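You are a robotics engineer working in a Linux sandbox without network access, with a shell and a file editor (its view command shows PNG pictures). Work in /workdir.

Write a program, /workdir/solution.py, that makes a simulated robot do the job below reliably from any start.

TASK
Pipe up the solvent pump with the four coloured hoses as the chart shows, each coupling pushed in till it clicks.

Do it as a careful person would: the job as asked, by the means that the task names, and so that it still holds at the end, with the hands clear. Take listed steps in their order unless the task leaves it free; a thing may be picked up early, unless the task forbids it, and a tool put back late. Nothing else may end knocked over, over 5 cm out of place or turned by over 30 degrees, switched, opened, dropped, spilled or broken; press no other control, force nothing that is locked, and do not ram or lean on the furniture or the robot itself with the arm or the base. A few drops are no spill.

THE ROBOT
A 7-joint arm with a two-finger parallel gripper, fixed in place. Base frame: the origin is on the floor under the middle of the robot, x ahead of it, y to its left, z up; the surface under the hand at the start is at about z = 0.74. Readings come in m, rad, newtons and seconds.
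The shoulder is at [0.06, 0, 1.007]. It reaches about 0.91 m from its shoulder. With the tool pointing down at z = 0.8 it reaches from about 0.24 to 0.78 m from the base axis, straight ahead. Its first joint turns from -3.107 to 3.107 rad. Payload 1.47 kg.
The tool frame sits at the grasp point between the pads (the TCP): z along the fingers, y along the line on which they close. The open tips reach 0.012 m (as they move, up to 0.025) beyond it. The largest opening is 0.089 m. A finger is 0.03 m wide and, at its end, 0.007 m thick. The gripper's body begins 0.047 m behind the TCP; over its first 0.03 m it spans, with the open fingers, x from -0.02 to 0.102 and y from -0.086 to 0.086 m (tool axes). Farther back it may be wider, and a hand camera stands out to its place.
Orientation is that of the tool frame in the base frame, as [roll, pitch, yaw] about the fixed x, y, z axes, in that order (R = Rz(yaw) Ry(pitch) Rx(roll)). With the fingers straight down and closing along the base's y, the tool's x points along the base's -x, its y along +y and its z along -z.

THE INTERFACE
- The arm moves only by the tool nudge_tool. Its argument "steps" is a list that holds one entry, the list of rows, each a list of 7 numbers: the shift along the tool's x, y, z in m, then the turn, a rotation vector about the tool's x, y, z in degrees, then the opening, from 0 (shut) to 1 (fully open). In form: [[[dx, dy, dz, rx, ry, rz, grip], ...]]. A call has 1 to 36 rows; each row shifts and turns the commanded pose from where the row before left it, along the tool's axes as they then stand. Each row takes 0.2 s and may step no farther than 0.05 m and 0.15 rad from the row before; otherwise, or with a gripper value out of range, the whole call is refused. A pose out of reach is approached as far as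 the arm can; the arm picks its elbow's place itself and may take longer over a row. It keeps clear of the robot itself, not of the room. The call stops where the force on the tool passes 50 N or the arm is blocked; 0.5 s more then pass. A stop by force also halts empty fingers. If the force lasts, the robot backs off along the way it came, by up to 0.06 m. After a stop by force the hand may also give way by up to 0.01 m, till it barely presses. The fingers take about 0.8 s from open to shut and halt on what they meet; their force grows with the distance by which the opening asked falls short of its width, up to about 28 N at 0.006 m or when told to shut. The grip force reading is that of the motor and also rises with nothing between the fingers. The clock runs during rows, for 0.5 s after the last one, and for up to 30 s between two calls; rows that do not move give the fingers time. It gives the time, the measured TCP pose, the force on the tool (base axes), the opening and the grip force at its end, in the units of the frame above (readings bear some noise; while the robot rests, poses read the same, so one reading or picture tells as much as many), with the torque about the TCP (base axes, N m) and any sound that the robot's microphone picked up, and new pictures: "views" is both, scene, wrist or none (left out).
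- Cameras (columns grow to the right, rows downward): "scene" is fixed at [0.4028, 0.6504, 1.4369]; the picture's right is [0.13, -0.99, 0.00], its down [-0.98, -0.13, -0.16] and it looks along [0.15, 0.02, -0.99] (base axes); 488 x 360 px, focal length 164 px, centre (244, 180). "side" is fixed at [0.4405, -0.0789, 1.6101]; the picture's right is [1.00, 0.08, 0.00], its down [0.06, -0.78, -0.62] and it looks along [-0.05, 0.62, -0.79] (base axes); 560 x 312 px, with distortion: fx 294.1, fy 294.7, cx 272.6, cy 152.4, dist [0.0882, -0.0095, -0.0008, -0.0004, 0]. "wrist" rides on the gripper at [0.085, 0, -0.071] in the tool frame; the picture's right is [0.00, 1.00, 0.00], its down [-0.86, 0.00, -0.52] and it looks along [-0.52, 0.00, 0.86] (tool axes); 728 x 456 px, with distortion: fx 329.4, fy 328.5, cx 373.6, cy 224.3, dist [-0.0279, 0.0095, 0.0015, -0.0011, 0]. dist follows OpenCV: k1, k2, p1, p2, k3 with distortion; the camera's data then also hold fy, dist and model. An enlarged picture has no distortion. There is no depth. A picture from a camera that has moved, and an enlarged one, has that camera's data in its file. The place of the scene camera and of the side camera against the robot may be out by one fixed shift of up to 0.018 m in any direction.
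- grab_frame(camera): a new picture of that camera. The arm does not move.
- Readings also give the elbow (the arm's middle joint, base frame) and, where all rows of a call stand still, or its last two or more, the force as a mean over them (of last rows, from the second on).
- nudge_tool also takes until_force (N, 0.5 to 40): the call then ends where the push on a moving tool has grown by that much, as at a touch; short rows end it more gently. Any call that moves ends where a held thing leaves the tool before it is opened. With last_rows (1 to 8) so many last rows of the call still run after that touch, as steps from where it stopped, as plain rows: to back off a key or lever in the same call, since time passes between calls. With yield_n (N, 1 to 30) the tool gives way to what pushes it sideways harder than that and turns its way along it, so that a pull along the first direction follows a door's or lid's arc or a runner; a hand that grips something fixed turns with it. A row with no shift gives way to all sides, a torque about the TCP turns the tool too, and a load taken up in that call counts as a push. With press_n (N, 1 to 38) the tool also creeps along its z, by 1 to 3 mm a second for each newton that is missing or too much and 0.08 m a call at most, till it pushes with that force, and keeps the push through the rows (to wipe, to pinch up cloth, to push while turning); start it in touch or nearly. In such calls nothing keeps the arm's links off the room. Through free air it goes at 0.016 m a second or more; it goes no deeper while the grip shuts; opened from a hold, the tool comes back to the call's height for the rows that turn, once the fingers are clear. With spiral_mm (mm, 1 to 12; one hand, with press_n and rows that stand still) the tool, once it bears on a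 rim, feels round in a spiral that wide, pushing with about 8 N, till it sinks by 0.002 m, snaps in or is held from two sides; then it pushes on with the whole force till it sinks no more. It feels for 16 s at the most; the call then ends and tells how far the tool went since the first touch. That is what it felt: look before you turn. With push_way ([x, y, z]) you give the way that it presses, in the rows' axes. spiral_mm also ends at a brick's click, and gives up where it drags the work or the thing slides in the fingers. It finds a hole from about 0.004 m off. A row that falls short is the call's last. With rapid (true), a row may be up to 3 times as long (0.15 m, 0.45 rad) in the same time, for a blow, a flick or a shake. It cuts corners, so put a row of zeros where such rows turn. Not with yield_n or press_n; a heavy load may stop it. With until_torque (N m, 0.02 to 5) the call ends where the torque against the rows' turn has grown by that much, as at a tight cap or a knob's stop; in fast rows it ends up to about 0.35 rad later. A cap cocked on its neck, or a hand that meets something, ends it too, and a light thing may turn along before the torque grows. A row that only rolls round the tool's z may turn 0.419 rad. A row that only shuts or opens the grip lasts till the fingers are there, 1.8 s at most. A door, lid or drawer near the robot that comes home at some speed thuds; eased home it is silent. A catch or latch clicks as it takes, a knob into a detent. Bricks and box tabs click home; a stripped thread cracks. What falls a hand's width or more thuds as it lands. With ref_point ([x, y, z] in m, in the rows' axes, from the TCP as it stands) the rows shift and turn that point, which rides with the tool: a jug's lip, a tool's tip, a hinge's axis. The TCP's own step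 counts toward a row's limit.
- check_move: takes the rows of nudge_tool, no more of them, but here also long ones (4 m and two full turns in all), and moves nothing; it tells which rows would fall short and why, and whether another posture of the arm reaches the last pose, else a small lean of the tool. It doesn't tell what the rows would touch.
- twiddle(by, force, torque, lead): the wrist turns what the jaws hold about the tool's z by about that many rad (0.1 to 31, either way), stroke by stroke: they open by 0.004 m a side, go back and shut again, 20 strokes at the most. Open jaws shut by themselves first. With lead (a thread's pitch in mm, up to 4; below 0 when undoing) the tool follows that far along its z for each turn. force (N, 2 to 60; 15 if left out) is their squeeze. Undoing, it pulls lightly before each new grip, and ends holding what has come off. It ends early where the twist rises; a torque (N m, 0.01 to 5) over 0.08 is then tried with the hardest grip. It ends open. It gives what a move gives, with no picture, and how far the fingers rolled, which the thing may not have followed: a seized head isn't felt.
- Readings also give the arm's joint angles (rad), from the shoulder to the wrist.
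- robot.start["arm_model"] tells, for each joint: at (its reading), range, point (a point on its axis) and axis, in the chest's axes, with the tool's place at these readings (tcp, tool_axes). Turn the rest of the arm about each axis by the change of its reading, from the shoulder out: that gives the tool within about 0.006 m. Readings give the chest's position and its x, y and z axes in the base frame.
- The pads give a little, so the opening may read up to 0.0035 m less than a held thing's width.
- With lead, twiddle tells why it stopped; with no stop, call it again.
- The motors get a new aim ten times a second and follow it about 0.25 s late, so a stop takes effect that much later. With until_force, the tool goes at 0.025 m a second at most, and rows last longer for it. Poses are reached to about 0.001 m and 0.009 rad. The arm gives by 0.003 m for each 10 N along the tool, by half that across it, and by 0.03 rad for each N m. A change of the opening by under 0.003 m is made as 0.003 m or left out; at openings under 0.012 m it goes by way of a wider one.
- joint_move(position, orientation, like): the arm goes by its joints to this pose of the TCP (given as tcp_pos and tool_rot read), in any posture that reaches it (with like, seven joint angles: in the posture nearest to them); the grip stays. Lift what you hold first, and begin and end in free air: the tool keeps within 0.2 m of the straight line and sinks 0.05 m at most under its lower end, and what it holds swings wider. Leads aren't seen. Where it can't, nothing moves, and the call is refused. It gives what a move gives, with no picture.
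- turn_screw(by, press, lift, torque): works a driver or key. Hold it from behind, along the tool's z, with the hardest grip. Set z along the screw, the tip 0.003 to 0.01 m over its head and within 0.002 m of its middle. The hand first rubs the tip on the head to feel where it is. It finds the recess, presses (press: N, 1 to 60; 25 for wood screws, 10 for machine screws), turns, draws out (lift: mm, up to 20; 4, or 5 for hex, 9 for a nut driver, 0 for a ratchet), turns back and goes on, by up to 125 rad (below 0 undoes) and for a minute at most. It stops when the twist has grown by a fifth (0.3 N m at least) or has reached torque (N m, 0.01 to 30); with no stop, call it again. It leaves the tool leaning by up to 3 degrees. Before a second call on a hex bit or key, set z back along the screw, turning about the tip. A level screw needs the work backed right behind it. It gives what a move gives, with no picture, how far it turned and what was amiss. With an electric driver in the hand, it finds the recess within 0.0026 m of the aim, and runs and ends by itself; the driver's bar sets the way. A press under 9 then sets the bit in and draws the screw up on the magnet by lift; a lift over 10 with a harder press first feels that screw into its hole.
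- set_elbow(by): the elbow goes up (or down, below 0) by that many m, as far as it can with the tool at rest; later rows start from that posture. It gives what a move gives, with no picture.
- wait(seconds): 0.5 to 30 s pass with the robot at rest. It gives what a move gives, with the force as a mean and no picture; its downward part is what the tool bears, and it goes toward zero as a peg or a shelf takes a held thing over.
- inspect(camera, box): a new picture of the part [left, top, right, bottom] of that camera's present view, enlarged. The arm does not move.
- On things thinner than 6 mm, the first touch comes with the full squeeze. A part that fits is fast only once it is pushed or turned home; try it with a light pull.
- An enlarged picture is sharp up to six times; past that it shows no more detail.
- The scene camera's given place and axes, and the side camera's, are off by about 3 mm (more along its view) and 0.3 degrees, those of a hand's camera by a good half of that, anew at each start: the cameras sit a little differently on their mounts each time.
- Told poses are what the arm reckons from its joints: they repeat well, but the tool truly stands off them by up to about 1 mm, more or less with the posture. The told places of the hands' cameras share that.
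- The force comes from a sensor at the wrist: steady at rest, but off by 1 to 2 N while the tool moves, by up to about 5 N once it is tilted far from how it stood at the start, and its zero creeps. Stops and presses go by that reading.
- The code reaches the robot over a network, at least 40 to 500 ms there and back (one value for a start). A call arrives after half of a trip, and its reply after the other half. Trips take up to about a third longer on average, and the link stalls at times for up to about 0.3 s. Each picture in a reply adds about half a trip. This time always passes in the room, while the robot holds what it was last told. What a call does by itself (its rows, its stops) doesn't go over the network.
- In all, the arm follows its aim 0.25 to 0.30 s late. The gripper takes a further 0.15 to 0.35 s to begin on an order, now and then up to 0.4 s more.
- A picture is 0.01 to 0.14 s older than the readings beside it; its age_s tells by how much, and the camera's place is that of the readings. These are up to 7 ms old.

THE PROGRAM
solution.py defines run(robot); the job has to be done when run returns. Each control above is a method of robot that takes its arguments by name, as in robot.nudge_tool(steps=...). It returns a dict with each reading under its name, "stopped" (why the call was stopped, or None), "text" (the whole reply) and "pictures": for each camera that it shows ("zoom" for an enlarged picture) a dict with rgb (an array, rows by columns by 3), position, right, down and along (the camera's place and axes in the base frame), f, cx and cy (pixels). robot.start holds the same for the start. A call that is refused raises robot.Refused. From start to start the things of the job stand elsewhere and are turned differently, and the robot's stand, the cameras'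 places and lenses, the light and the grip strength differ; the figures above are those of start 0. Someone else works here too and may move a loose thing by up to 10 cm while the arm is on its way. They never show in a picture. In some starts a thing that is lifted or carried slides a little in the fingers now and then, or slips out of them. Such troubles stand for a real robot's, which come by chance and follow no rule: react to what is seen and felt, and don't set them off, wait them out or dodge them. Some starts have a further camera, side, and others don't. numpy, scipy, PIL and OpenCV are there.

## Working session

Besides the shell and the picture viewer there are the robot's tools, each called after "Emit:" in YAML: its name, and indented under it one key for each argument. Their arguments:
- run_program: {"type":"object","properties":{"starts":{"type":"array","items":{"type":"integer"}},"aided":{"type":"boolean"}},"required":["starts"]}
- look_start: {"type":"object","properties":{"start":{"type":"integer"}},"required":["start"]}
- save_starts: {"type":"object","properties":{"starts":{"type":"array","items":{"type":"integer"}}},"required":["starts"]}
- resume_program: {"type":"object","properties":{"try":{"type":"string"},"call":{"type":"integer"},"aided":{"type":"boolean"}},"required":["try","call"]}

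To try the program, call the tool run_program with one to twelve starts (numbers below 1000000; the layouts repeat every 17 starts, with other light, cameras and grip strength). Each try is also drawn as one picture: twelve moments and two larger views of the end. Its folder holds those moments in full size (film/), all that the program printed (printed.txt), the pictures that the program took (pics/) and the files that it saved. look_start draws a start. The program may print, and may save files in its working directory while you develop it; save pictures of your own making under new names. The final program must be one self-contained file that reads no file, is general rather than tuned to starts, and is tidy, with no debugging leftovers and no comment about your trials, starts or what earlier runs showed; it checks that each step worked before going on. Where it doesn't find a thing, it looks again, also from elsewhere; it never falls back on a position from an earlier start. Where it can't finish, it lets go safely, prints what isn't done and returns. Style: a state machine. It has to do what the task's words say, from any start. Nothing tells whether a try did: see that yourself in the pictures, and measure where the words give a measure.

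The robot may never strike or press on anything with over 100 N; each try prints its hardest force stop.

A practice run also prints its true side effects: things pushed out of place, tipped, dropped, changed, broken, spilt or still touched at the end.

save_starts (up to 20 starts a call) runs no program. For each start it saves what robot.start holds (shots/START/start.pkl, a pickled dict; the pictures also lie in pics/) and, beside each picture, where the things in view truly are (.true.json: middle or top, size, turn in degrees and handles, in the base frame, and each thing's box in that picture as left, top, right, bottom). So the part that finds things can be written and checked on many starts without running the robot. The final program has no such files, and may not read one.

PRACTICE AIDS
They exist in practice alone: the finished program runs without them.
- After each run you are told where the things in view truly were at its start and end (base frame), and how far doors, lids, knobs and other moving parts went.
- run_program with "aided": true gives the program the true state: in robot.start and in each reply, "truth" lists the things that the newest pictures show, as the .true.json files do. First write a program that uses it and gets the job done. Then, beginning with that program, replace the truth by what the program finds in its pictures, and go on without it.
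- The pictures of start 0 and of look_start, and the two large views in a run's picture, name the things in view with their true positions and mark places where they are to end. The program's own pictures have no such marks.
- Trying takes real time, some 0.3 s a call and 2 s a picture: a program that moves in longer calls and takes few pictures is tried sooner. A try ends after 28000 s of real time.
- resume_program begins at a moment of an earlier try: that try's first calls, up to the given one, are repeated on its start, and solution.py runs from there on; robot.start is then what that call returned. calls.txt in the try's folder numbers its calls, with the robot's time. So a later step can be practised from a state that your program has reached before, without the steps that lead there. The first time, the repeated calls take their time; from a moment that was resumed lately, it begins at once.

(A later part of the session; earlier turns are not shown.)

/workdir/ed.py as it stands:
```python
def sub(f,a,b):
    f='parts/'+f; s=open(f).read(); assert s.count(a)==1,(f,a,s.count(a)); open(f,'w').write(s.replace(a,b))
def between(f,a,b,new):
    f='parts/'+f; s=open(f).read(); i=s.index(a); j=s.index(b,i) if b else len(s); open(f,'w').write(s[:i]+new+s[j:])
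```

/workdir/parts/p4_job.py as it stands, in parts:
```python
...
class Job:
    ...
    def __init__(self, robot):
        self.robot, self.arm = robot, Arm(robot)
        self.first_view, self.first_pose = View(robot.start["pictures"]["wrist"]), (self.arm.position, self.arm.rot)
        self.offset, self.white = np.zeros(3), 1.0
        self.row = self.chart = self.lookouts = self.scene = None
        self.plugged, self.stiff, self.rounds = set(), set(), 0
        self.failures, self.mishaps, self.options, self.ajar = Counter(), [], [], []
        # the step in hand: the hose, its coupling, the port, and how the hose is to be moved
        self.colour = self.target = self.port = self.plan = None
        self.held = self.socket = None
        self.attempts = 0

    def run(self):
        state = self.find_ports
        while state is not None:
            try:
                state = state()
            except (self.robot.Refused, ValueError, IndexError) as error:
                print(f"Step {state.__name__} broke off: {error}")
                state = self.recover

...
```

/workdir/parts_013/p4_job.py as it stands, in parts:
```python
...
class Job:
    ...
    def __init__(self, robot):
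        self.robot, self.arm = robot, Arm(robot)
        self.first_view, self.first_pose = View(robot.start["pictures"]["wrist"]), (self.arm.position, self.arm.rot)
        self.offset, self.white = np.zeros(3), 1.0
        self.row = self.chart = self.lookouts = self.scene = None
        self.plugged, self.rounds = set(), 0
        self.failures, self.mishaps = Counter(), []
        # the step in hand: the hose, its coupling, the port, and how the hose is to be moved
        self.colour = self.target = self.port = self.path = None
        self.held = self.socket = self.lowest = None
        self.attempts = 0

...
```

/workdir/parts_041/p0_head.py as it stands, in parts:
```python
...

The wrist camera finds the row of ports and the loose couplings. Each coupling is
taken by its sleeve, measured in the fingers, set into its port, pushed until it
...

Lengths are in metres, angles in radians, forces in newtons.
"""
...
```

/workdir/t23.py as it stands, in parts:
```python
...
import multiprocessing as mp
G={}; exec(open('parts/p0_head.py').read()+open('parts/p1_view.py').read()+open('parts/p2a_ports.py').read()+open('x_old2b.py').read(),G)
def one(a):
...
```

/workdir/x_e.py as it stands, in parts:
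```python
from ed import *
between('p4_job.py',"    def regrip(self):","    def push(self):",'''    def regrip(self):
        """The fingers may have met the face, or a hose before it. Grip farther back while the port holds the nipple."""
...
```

```bash
cd /workdir && cat parts/p1_view.py parts/p2a_ports.py
```

```text
# ---------------------------------------------------------------------------- pictures

HUES = {"red": 1.0, "yellow": 48.0, "green": 139.0, "blue": -138.0}
FINGER_EDGES = [((0.015, 0.00785, 0.0096), (0.015, 0.00785, -0.0014), (0, -1, 0)),
                ((0.015, 0.004, 0.0116), (0.015, 0.0064, 0.0116), (0, 0, -1)),
                ((0.011, 0.0, 0.0113), (-0.011, 0.0, 0.0113), (0, 0, -1)),
                ((-0.0142, 0.0, 0.0073), (-0.0142, 0.0, -0.0087), (1, 0, 0))]


class View:
    """A picture of the wrist camera. offset corrects the camera's place (in its own axes), white its colour cast."""

    def __init__(self, picture, offset=(0.0, 0.0, 0.0), white=1.0):
        self.rgb = (picture["rgb"] / white).astype(np.float32)
        self.grey = self.rgb.mean(axis=2)
        self.axes = np.array([picture["right"], picture["down"], picture["along"]], float)
        self.position = np.array(picture["position"], float) + np.asarray(offset) @ self.axes
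        self.focal = np.array([picture["f"], picture.get("fy", picture["f"])], float)
        self.centre = np.array([picture["cx"], picture["cy"]], float)
        self.dist = np.array(picture.get("dist", np.zeros(5)), float)
        self.open = np.ones(self.grey.shape, np.uint8)
        self.masks = {}

    def depth(self, points):
        return (points - self.position) @ self.axes[2]

    def project(self, points):
        local = (points - self.position) @ self.axes.T
        x, y = (local[:, :2] / np.maximum(local[:, 2:], 0.005)).T
        k1, k2, p1, p2, k3 = self.dist
        r2 = x * x + y * y
        radial = 1 + r2 * (k1 + r2 * (k2 + r2 * k3))
        return np.stack([x * radial + 2 * p1 * x * y + p2 * (r2 + 2 * x * x),
                         y * radial + 2 * p2 * x * y + p1 * (r2 + 2 * y * y)], axis=1) * self.focal + self.centre

    def rays(self, pixels):
        matrix = np.array([[self.focal[0], 0, self.centre[0]], [0, self.focal[1], self.centre[1]], [0, 0, 1]])
        flat = cv2.undistortPoints(np.array(pixels, float).reshape(-1, 1, 2), matrix, self.dist).reshape(-1, 2)
        return np.c_[flat, np.ones(len(flat))] @ self.axes

    def on_level(self, pixels, height):
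        rays = self.rays(pixels)
        return self.position + rays * (height - self.position[2]) / rays[:, 2:]

    def hide(self, corners):
        """Mark what lies behind a convex body as not to be seen."""
        hull = cv2.convexHull(np.clip(self.project(corners), -2e4, 2e4).astype(np.int32))
        cv2.fillConvexPoly(self.open, hull, 0)

    def unhidden(self):
        view = copy(self)
        view.open = np.ones_like(self.open)
        return view

    def only(self, colour):
        """The same view with the hoses of the other colours marked as hiding what is behind them."""
        view = copy(self)
        view.open = self.open * ~np.any([self.mask(other) for other in HUES if other != colour], axis=0)
        return view

    def tint(self, colour):
        """How much of that colour each pixel holds, in grey levels."""
        red, green, blue = self.rgb.transpose(2, 0, 1)
        a, b = red - (green + blue) / 2, (green - blue) * 0.866
        cos, sin = np.cos(np.radians(HUES[colour])), np.sin(np.radians(HUES[colour]))
        return np.maximum(a * cos + b * sin - 1.5 * np.abs(b * cos - a * sin), 0).astype(np.float32)

    def mask(self, colour):
        if colour not in self.masks:
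            tint = cv2.GaussianBlur(self.tint(colour), (0, 0), 0.6)
            peak = cv2.dilate(tint, np.ones((5, 5), np.uint8))
            least = 0.14 * self.rgb.max(axis=2) + 0.06 * np.percentile(self.grey[::4, ::4], 90)
            self.masks[colour] = (tint > least) & (tint > 0.4 * peak)
        return self.masks[colour]


def sample(image, pixels, order=1):
    """The image's values at the pixels; 0 outside it."""
    return map_coordinates(image, [pixels[..., 1], pixels[..., 0]], order=order, cval=0)


def find_edges(view, image, points, tangents, outward, reach):
    """Search across an outline for where the image falls most: pixels, normals and how steep the fall is."""
    pixels = view.project(points)
    normals = (view.project(points + 1e-3 * tangents) - pixels)[:, ::-1] * [1, -1]
    normals /= np.linalg.norm(normals, axis=1, keepdims=True) + 1e-9
    normals *= np.sign(np.sum(normals * (view.project(points + 1e-3 * outward) - pixels), axis=1, keepdims=True))
    span = max(2.0, reach * view.focal[0] / np.median(view.depth(points)))
    steps = np.arange(-span - 2, span + 2.1, 0.5)
    lines = pixels[:, None] + steps[:, None] * normals[:, None]
    fall = -gaussian_filter1d(sample(image, lines), 2.0, axis=1, order=1, mode="nearest")
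    best = np.argmax((fall * np.exp(-0.5 * (steps / span) ** 2))[:, 4:-4], axis=1) + 4
    before, peak, after = (fall[np.arange(len(best)), best + k] for k in (-1, 0, 1))
    shift = np.clip((after - before) / (2 * np.maximum(2 * peak - before - after, 1e-6)), -1, 1)
    found = pixels + (steps[best] + 0.5 * shift)[:, None] * normals
    seen = sample(view.open, np.stack([pixels, found - 2 * normals, found, found + 2 * normals]), 0).all(axis=0)
    return found, normals, np.where(seen, np.maximum(peak, 0), np.nan)


def fit_outline(outline, guess, spread, looks, reaches):
    """Fit a shape to the edges in the looks (view, image), searching less far each round.

    outline(values, view) gives points, tangents, outward directions and which points show. spread tells how far
    each value may be off the guess. Returns the values and, for each look, the share of the outline that matched.
    """
    guess, spread = np.array(guess, float), np.array(spread, float)
    values = guess
    for reach in reaches:
        edges = []
        for view, image in looks:
            points, tangents, outward, shown = outline(values, view)
            pixels, normals, fall = find_edges(view, image, points, tangents, outward, reach)
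            shown = shown & np.isfinite(fall)
            usual = np.percentile(fall[shown], 80) + 1.0 if shown.any() else 1.0
            edges.append((view, pixels, normals, np.where(shown, np.clip(4 * fall / usual - 0.4, 0, 1), 0), shown))

        def misses(trial):
            return [np.sum((view.project(outline(trial, view)[0]) - pixels) * normals, axis=1)
                    for view, pixels, normals, _, _ in edges]

        def residuals(scaled):
            return np.concatenate([miss * edge[3] for miss, edge in zip(misses(guess + scaled * spread), edges)]
                                  + [2 * scaled])

        solution = least_squares(residuals, (values - guess) / spread, loss="cauchy" if reach == reaches[-1]
                                 else "soft_l1", f_scale=1.5, max_nfev=15)
        values = guess + solution.x * spread
    return values, [np.sum((np.abs(miss) < 1.5) & (edge[3] > 0.3)) / max(edge[4].sum(), 0.3 * len(miss))
                    for miss, edge in zip(misses(values), edges)]


def finger_outline(opening):
    """Straight edges of the fully open fingertips in tool axes: points, tangents and directions into the finger."""
    points, tangents, inward = [], [], []
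    for side in (1, -1):
        for start, end, way in FINGER_EDGES:
            start, end, way = (np.array(item) * [1, side, 1] for item in (start, end, way))
            points += list(np.linspace(start, end, 10) + [0, side * opening / 2, 0])
            tangents += [(end - start) / np.linalg.norm(end - start)] * 10
            inward += [way] * 10
    return np.array(points), np.array(tangents), np.array(inward, float)


def camera_offset(view, position, rot, opening):
    """How far the camera stands off its told place, from where the open fingertips show; None if they don't."""
    points, tangents, inward = (item @ rot.T for item in finger_outline(opening))
    view = view.unhidden()

    def outline(offset, _):
        return position + points - offset @ view.axes, tangents, inward, np.ones(len(points), bool)

    offset, (share,) = fit_outline(outline, np.zeros(3), [0.004] * 3, [(view, view.grey)], (0.004, 0.002, 0.001))
    return offset if share > 0.6 else None

# ---------------------------------------------------------------------------- the apparatus

PORT_NAMES = ["SOLVENT", "FILL", "DRAIN", "A IN", "A OUT", "B IN", "B OUT", "WASTE"]
PORT_OFFSETS = np.array([0.225, 0.138, 0.086, 0.015, -0.037, -0.093, -0.145, -0.225])
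TABLE = 0.74
PORT_HEIGHT = 0.030
RING_RADIUS = 0.012


class Row:
    """The row of ports. Its own axes: into the face, to the left along it, and up from the table."""

    def __init__(self, x, y, table, heading):
        self.values = np.array([x, y, table, heading], float)
        self.origin, self.table, self.heading = self.values[:3], table, heading
        self.axes = turn(heading * UP)
        self.inward, self.left = self.axes[:, 0], self.axes[:, 1]

    def to_base(self, points):
        return self.origin + np.asarray(points) @ self.axes.T

    def to_row(self, points):
        return (points - self.origin) @ self.axes

    def port(self, index):
        return self.to_base([0.0, PORT_OFFSETS[index], PORT_HEIGHT])

    def port_of(self, coupling):
        """The port that this coupling sticks in, if any."""
        inward, left, height = self.to_row(coupling.middle)
        port = int(np.argmin(np.abs(PORT_OFFSETS - left)))
        if (inward > -0.024 and abs(PORT_OFFSETS[port] - left) < 0.006 and abs(height - PORT_HEIGHT) < 0.007
                and abs(wrap(coupling.heading - self.heading)) < 0.35):
            return port
        return None


def ports_near(port):
    return [other for other in range(8) if abs(other - port) <= 1]


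def find_rings(view):
    """Where bright rings with a dark hole show, taken to stand at the height of the ports."""
    grey = cv2.resize(cv2.GaussianBlur(view.grey, (0, 0), 0.6), None, fx=2, fy=2, interpolation=cv2.INTER_CUBIC)
    groups = []
    for level in np.geomspace(30, 230, 22):
        contours, tree = cv2.findContours((grey > level).astype(np.uint8), cv2.RETR_CCOMP, cv2.CHAIN_APPROX_NONE)
        for index, contour in enumerate(contours):
            if tree[0, index, 3] >= 0 or tree[0, index, 2] < 0 or not 30 < len(contour) < 900:
                continue
            hole = max((contours[k] for k in np.flatnonzero(tree[0, :, 3] == index)), key=cv2.contourArea)
            area, (middle, size, _) = cv2.contourArea(contour), cv2.fitEllipse(contour)
            pixel = np.array(middle) / 2 - 0.25
            if (not 0.93 < area / (np.pi * size[0] * size[1] / 4 + 1e-9) < 1.05
                    or not 0.015 < cv2.contourArea(hole) / area < 0.33
                    or np.linalg.norm(hole.mean(axis=(0, 1)) - middle) > 0.12 * max(size)
                    or view.rays(pixel)[0, 2] > -0.1):
                continue
            point = view.on_level(pixel, TABLE + PORT_HEIGHT)[0]
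            if 0.66 < max(size) / 4 * view.depth(point) / view.focal[0] / RING_RADIUS < 1.5:
                group = next((g for g in groups if np.linalg.norm(g[0] - point) < 0.008), None)
                if group is None:
                    groups.append([point])
                else:
                    group.append(point)
    return np.array([np.median(group, axis=0) for group in groups]).reshape(-1, 3)


def match_row(rings):
    """The row whose port spacing explains the rings clearly better than any other, or None."""
    tried = []
    for first, second in permutations(rings, 2):
        span = np.linalg.norm(first - second)
        left = (first - second) / span
        inward = np.cross(left, UP)
        if inward @ first < 0.2:
            continue
        for a, b in combinations(PORT_OFFSETS, 2):
            if abs(a - b - span) < 0.004 + 0.01 * span:
                middle = (first + second) / 2 - left * (a + b) / 2
                misses = np.linalg.norm(rings[:, None] - middle - np.outer(PORT_OFFSETS, left), axis=2).min(axis=0)
                tried.append((np.clip(1 - (misses / 0.006) ** 2, 0, 1).sum(), middle, np.arctan2(inward[1], inward[0])))
    score, middle, heading = max(tried, key=lambda item: item[0], default=(0, None, None))
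    rival = max((item[0] for item in tried if np.linalg.norm(item[1] - middle) > 0.02), default=0)
    return Row(middle[0], middle[1], TABLE, heading) if score > max(4.2, rival + 0.8) else None


def refine_row(row, views, ports, spread, reaches):
    """Fit the row to the rims of these ports' rings. Returns it and the best share of the rims that matched."""
    angles = np.linspace(0, 2 * np.pi, 20, endpoint=False)
    radial = np.tile(np.stack([0 * angles, np.cos(angles), np.sin(angles)], axis=1), (len(ports), 1))
    rims = RING_RADIUS * radial + np.repeat([[0, PORT_OFFSETS[port], PORT_HEIGHT] for port in ports], len(angles), 0)

    def outline(values, _):
        trial = Row(*values)
        outward = radial @ trial.axes.T
        return trial.to_base(rims), np.cross(trial.inward, outward), outward, np.ones(len(rims), bool)

    values, shares = fit_outline(outline, row.values, spread, [(view, view.grey) for view in views], reaches)
    return Row(*values), max(shares)


def table_white(view, row):
    """The camera's colour cast, from the bare table in front of the ports."""
    pixels = view.project(row.to_base(np.mgrid[-0.2:-0.03:0.005, -0.22:0.22:0.005, 0:1].reshape(3, -1).T))
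    pixels = pixels[sample(view.open, pixels, 0) > 0]
    colours = np.array([sample(view.rgb[..., k], pixels) for k in range(3)]).T + 1.0
    return np.median(colours / colours.mean(axis=1, keepdims=True), axis=0) if len(pixels) else 1.0


def read_chart(view, row):
    """Which two ports each colour joins. The chart's eight lines end in the order of the ports."""
    across, heights = np.arange(0.34, -0.34, -0.001), np.arange(0.17, 0.42, 0.001)
    wall = np.array(list(product([0.2], heights, across)))[:, [0, 2, 1]]
    pixels = view.project(row.to_base(wall)).reshape(len(heights), len(across), 2)
    masks = {colour: sample((view.mask(colour) * view.open).astype(np.float32), pixels) > 0.5 for colour in HUES}
    votes = Counter()
    for level in range(len(heights)):
        runs = []
        for colour, mask in masks.items():
            ends = np.flatnonzero(np.diff(np.r_[0, mask[level], 0])).reshape(-1, 2)
            runs += [(first, colour) for first, last in ends if 2 <= last - first <= 20]
        order = tuple(colour for _, colour in sorted(runs))
        if sorted(order) == sorted(2 * list(HUES)):
            votes[order] += 1
    order, count = (votes.most_common(1) or [(None, 0)])[0]
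    if count < 6 or count < 0.7 * sum(votes.values()):
        return None
    return {colour: [port for port in range(8) if order[port] == colour] for colour in HUES}
```

```bash
cd /workdir && sed -n '/survey: #9 /,$p' runs/041_start417/log.txt | grep -vE "follow|choose" | sed -E 's/(survey: #[0-9]+).*\| in/\1 in/; s/shows.*//' | cut -c1-260; echo; grep -E "try_seat|push:" runs/041_start404/log.txt | tail -2 | cut -c1-400
```

```text
[344 t769 r883] survey: #9 in [5, 6, 7] gaps {5: -0.1, 6: 0.2, 7: 0.2} 
[344 t769 r884] next_option: grasp yellow yellow[-13, 86, 30]h-1p0 2
[358 t808 r911] grasp:  sh [0.97 0.97] open 0.0147 z 52.4 held (array([-6.5, -0. , 23.1]), -0.0) -> carry
      call 359 heard pop
[363 t812 r919] align:  sh [0.82, 0.64, 0.41, 0.27, 0.82] held [-4.8 -0.1 21. ] -> push
[371 t825 r931] push: snap 1.2/3(-0,-2) 2.6/5(-0,-1) 4.2/6(-1,-0) 4.8/9(-0,-0) 5.7/12(-0,-1) 6.4/15(-1,-1) 10.2/9(0,3) off [0.6 1.6] -> try_seat
[374 t830 r936] try_seat: -0.2/-4 0.2/10 0.0/0 ok gap 0.7
[397 t878 r982] survey: #10 in [2, 5, 6, 7] gaps {2: -0.0, 5: -0.0, 6: 0.1, 7: 0.1} 
[397 t878 r982] next_option: grasp blue blue[-35, 180, 7]h3p1 3
[405 t907 r1000] grasp:  sh [0.97 1.  ] open 0.0147 z 26.2 held (array([-6.8,  0. , 18.7]), -0.0) -> carry
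[418 t948 r1063] align:  sh [0.91, 0.91, 0.86, 0.91, 0.73] held [-5.8  0.1 16.9] -> push
[448 t994 r1135] push:  1.9/2(-0,-1) 2.9/5(-0,0) 3.3/5(-0,2) 5.3/6(-1,2) 6.0/10(-1,1) 6.5/13(-1,1) 6.7/17(-1,-0) 7.3/20(-2,-1) 7.2/20(-0,1) 7.3/19(0,4) 7.4/18(1,6) 7.4/17(1,7) 7.4/17(1,7) 7.3/19(-1,5) 7.8/20(-0,0) 8.1/21(-1,-3) 8.2/22(-1,-5) 8.2/23(-1,-8) 8.2/
[450 t994 r1138] align:  sh [0.91, 0.82, 0.91, 0.36, 0.91] held [-9.6 -0.1 16.4] -> push
[460 t1009 r1163] push: snap 1.1/6(-1,-3) 3.1/5(-1,-0) 3.8/6(-1,1) 5.5/7(-1,1) 6.0/11(-1,1) 6.6/14(-1,0) 7.1/17(-0,-1) 9.6/17(-0,1) 11.1/18(0,0) off [0.2 1. ] -> try_seat
[463 t1014 r1170] try_seat: 0.0/-4 0.1/9 0.0/0 ok gap 0.5
[476 t1042 r1206] survey: #11 in [2, 3, 5, 6, 7] gaps {2: -0.1, 3: 0.8, 5: -0.1, 6: 0.2, 7: 0.2} 
[476 t1042 r1206] next_option: grasp blue blue[-80, 152, 7]h30p1 0
[491 t1078 r1228] grasp:  sh [1. 1.] open 0.0147 z 25.8 held (array([-6.6, -0. , 18.3]), -0.0) -> carry
[500 t1090 r1246] align:  sh [0.77, 0.55, 0.73, 0.41, 0.27] held [-4.2  0.  16.2] -> push
[503 t1098 r1254] push:  -1.2/9(3,-6) -16.4/-0(-0,0) off [0.7 1. ] -> align
[505 t1098 r1257] align:  sh [0.73, 0.73, 0.41, 0.45, 0.45] held [-4.1 -0.2 16.7] -> push
[514 t1112 r1272] push: snap 0.8/6(2,-4) 1.0/4(-0,-1) 1.6/5(-0,-0) 3.5/7(-0,-1) 4.0/9(-0,0) 4.6/12(1,-1) 5.1/14(1,-0) 9.3/10(-1,2) off [0.4 1.3] -> try_seat
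[523 t1127 r1284] try_seat: 5.0/-7 5.2/5 5.1/-3 5.1/-4 5.1/-4 -0.2/-4 -0.2/-4 0.1/10 0.0/0 ok gap 1.8
[540 t1163 r1320] survey: #12 in [0, 2, 3, 5, 6, 7] gaps {0: 0.1, 2: -0.1, 3: 0.6, 5: -0.2, 6: 0.0, 7: 0.1} 
[540 t1163 r1320] next_option: grasp green green[-78, 108, 7]h28p2 4
[552 t1195 r1345] grasp:  sh [0.81 0.83] open 0.0147 z 25.8 held (array([-7.1, -0. , 18.3]), -0.0) -> carry
      call 555 nudge_tool stopped: stopped in row 3: the force on the tool changed by as much a [2.8, -0.9, -3.8]
[556 t1206 r1368] carry: open 0.0147 F [-0.5  0.1  0. ] -> let_go
[573 t1240 r1412] survey: #13 in [0, 2, 3, 5, 6, 7] gaps {0: 0.0, 2: -0.1, 3: 0.4, 5: -0.1, 6: 0.0, 7: 0.2} 
[573 t1240 r1412] next_option: grasp green green[-80, 107, 7]h28p-0 4
[585 t1273 r1435] grasp:  sh [0.94 0.89] open 0.0147 z 25.8 held (array([-6.6,  0. , 18.3]), 0.0) -> carry
      call 588 nudge_tool stopped: stopped in row 4: the force on the tool changed by as much a [3.1, -0.5, -4.1]
[589 t1285 r1457] carry: open 0.0147 F [-0.1  0.2  0. ] -> let_go
[606 t1319 r1495] survey: #14 in [0, 2, 3, 5, 6, 7] gaps {0: 0.2, 2: -0.1, 3: 0.9, 5: -0.1, 6: 0.1, 7: 0.1} 
[606 t1319 r1495] next_option: prepare_fetch green None None
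[606 t1319 r1495] prepare_fetch: 
      call 610 nudge_tool stopped: stopped in row 4: the force on the tool changed by as much a [-0.1, 0.4, 0.0]
[612 t1347 r1508] take_hose: from 0.02 open 0.0045 z 25.3 path [[-227, 110, 25], [-230, 119, 75], [-230, 119, 330], [-90, -120, 330], [-90, -120, 200], [-140, -120, 170], [-200, -120, 110], [-220, -120, 60], [-225, -120, 29]] -> move_hose
[620 t1391 r1577] move_hose: 
[642 t1432 r1627] survey: #15 in [0, 2, 3, 5, 6, 7] gaps {0: 0.1, 2: -0.1, 3: 0.8, 5: -0.1, 6: 0.2, 7: 0.1} 
[642 t1432 r1627] next_option: grasp green green[-108, -42, 8]h26p2 1
[660 t1474 r1657] grasp:  sh [0.83 0.83] open 0.0147 z 25.6 held (array([-6.8, -0. , 18.1]), -0.0) -> carry
[673 t1517 r1725] align:  sh [0.68, 0.73, 0.41, 0.68, 0.27] held [-6.5 -0.1 17.9] -> push
[696 t1552 r1788] push:  1.6/2(0,-1) 2.8/5(-0,-2) 3.3/5(0,2) 4.5/6(-0,3) 4.9/13(-0,1) 5.2/16(-0,0) 5.6/21(-0,-2) 5.7/21(-1,-0) 5.9/20(-1,2) 5.9/19(-0,5) 6.1/18(-0,6) 6.0/19(-0,3) 6.0/21(-0,-1) 6.1/21(-0,-2) 6.1/22(1,-4) 6.2/24(-0,-6) 6.2/20(1,-3) 6.3/19(-0,-1)
[698 t1552 r1792] align:  sh [0.68, 0.68, 0.68, 0.36, 0.55] held [-6.5  0.  18.4] -> push
[706 t1565 r1813] push: snap 0.5/5(-2,-2) 2.0/4(-1,-1) 2.7/6(-1,1) 4.6/7(0,1) 5.2/10(-0,0) 6.5/15(-0,-1) 10.2/8(-0,3) off [-1.1  1.6] -> try_seat
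[709 t1570 r1822] try_seat: -0.1/-5 0.2/10 0.0/0 ok gap 0.4
[722 t1597 r1863] survey: #16 in [0, 1, 2, 3, 5, 6, 7] gaps {0: 0.5, 1: 0.4, 2: -0.0, 3: 1.1, 5: -0.2, 6: 0.3, 7: 0.4} 
[722 t1597 r1863] next_option: grasp green green[-73, 3, 10]h-24p-10 4
[736 t1627 r1898] grasp:  sh [0.97 1.  ] open 0.0154 z 29.4 held (array([-6.5, -0. , 19.2]), 0.01) -> carry
[745 t1638 r1929] align:  sh [0.64, 0.68, 0.55, 0.59, 0.45] held [-5.7 -0.1 18.4] -> push
[754 t1652 r1967] push: snap 0.7/3(-1,-1) 1.7/5(-1,-1) 2.8/7(-1,-0) 4.5/9(-1,-1) 5.0/12(-2,0) 5.9/14(-1,1) 6.2/17(-1,0) 8.8/17(-1,1) off [-0.4  1.4] -> try_seat
[763 t1667 r2006] try_seat: 2.7/-6 2.9/7 2.8/0 2.7/-2 2.8/-1 -1.0/-3 -1.5/-2 0.2/12 0.0/0 ok gap 1.1
      call 766 nudge_tool stopped: stopped in row 1: the force on the tool changed by as much a [-2.0, 0.7, -3.9]
[778 t1698 r2059] survey: #17 in [0, 1, 2, 3, 4, 5, 6, 7] gaps {0: 0.7, 1: 0.3, 2: -0.0, 3: 1.8, 4: 0.5, 5: 1.2, 6: 0.1, 7: 0.2} 
[778 t1698 r2059] next_option: grasp blue blue[-13, 15, 30]h0p0 3
      call 791 nudge_tool stopped: stopped in row 4: the force on the tool changed by as much a [-2.6, 0.8, 5.0]
[792 t1730 r2107] grasp:  sh [0.97 0.97] open 0.0323 z 53.3 held (array([-9.5, -0.1, 18.4]), 0.01) -> withdraw
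[815 t1776 r2165] survey: #18 in [0, 1, 2, 3, 4, 5, 6, 7] gaps {0: 0.5, 1: 0.4, 2: 0.0, 3: 2.0, 4: 0.5, 5: 1.3, 6: 0.1, 7: 0.1} 
[815 t1776 r2165] next_option: grasp blue blue[-14, 15, 30]h0p0 3
[825 t1802 r2190] grasp:  sh [1. 1.] open 0.0323 z 82.6 held (array([-9.5, -0.1, 18.4]), 0.01) -> withdraw
[837 t1828 r2232] survey: #19 in [0, 1, 2, 3, 4, 5, 6, 7] gaps {0: 0.5, 1: 0.6, 2: -0.0, 3: 2.0, 4: 0.3, 5: 1.4, 6: 0.2, 7: 0.3} 
[837 t1828 r2232] finish: 

[484 t1033 r1129] push: snap 1.6/4(2,-2) 2.6/5(1,-1) 4.4/5(1,-0) 4.9/8(2,0) 5.4/10(1,0) 6.2/13(2,0) 6.9/16(2,-0) 10.5/12(0,2) off [0.7 2.1] -> try_seat
[493 t1047 r1142] try_seat: 3.4/-5 3.5/7 3.5/1 3.5/1 3.1/1 0.1/1 -0.2/1 0.1/13 0.0/0 ok gap 1.5
```

View /workdir/runs/041_start417/film.png

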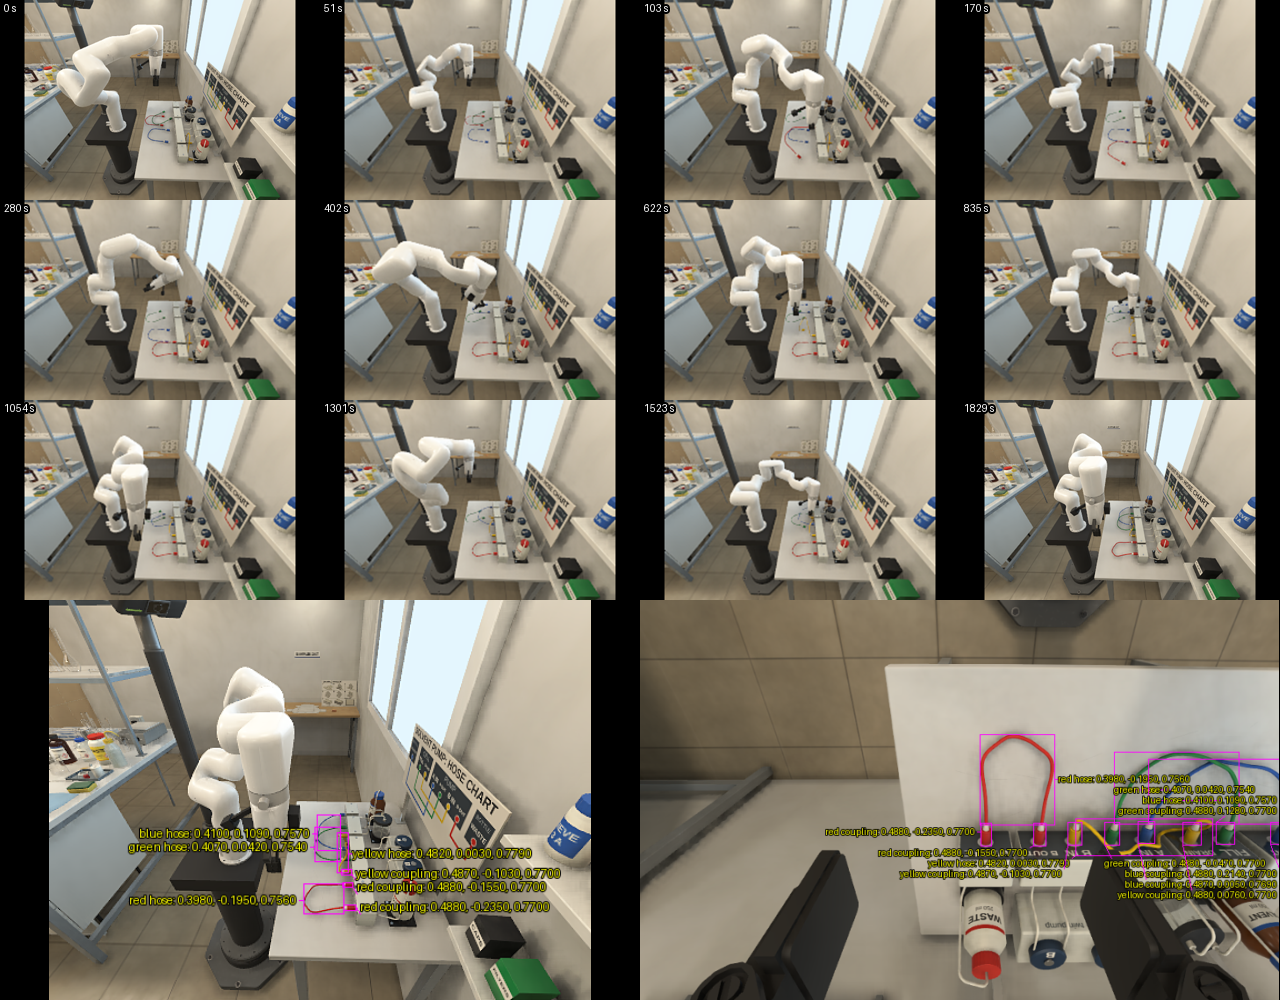

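```bash
cd /workdir && python3 - <<'P'
from ed import *
between('p0_head.py','The wrist camera finds','Lengths are in metres','''The wrist camera finds the row of ports, reads the chart and maps the hoses. Each coupling is taken by its sleeve,
measured in the fingers, pushed into its port till it snaps and tried with a light pull. A hose with both ends loose
is lifted till it hangs free, so that it comes to lie on top; one whose couplings can't be taken where they lie is
first moved by the hose itself. After each step the table is mapped afresh, and a coupling that has crept out of its
port is pushed in anew. A state machine (class Job) runs these steps.

''')
sub('p4_job.py','except (self.robot.Refused, ValueError, IndexError) as error:','except (self.robot.Refused, ValueError, IndexError, cv2.error) as error:')
sub('p4_job.py','''        self.failures, self.mishaps, self.options, self.ajar = Counter(), [], [], []
''','''        self.failures, self.mishaps = Counter(), []
        # steps that may come next, as (cost, state, colour, coupling, port), and those that push a coupling in anew
        self.options, self.ajar = [], []
''')
P
./build.sh final && python3 - <<'P'
import ast,re,collections
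src=open('/workdir/solution.py').read(); t=ast.parse(src)
print('long lines',[(i+1,len(l)) for i,l in enumerate(src.split('\n')) if len(l)>120])
words=collections.Counter(re.findall(r'[A-Za-z_]\w*',src))
defs=[n.name for n in ast.walk(t) if isinstance(n,(ast.FunctionDef,ast.ClassDef))]
defs+=[x.id for n in t.body if isinstance(n,ast.Assign) for x in ast.walk(n.targets[0]) if isinstance(x,ast.Name)]
defs+=[a.asname or a.name for n in t.body if isinstance(n,(ast.Import,ast.ImportFrom)) for a in n.names]
print('used once',[d for d in defs if words[d]<2])
for f in ast.walk(t):
    if isinstance(f,ast.FunctionDef):
        st={n.id for n in ast.walk(f) if isinstance(n,ast.Name) and isinstance(n.ctx,ast.Store)}|{a.arg for a in f.args.args}
        ld={n.id for n in ast.walk(f) if isinstance(n,ast.Name) and isinstance(n.ctx,ast.Load)}
        u=st-ld-{'_','self'}
        if u: print(f.name,u)
print(re.findall(r'.*(?:open\(|pickle|truth|print\(|imwrite|imread).*',src))
print([l.strip() for l in src.split('\n') if '#' in l and '----' not in l])
P
```

```text
1619 lines
long lines []
used once []
['                print(f"Step {state.__name__} broke off: {error}")', '        print("Not connected: " + ", ".join(missing) if missing else "All four hoses are connected.")']
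['ARCH_HEIGHT = 0.085  # a hose that rises higher than this stands in an arch', '# weight, and places along and across a coupling where its colour is to be seen (or, below 0, is not)', '# ways in which a hose may leave a coupling: along its axis, across it and up', '# place along the axis, radius, angles from the near side, way out along the axis (0: sideways), shown', "# with the upper arm sunk below level, the forearm comes too near the robot's own stand", '# how far a finger stands out beyond its pad, by height above the fingertip', "# the port blocks, the pump and the two bottles, as boxes in the row's axes", "HOLD = np.array([-0.007, 0.0, 0.0185])  # where a coupling's middle is to sit, in tool axes", "# ways to take a hose: the opening, how far the hand is turned off the hose's run, and how unsure such a grip is", '# where the hand ends laying a hose down, and where its free coupling then rests: out from the port and to the side', 'ARCH_LANDING = (0.064, 0.13)  # an arch is stiff, and its free coupling comes along to the ports', '# places along and across a coupling that have to be clear for the fingers to take it', '# a way to take hold of a hose, and how easy that is', '# a hose that stands up is stiff: the hand neither twists it nor presses it down', "# the bend is the part farthest from the couplings; where they don't show, the most outward and highest part", '# a hose that stands up in an arch keeps that shape, and is set down as it stood', '# how far a sleeve may stand off the face: to be home, to be left as it is, and to be latched at all', '# where the hand stands to survey the table: inward, left, height, heading and tilt', '# steps that may come next, as (cost, state, colour, coupling, port), and those that push a coupling in anew', '# the step in hand: the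 hose, its coupling, the port, and how the hose is to be moved']
```

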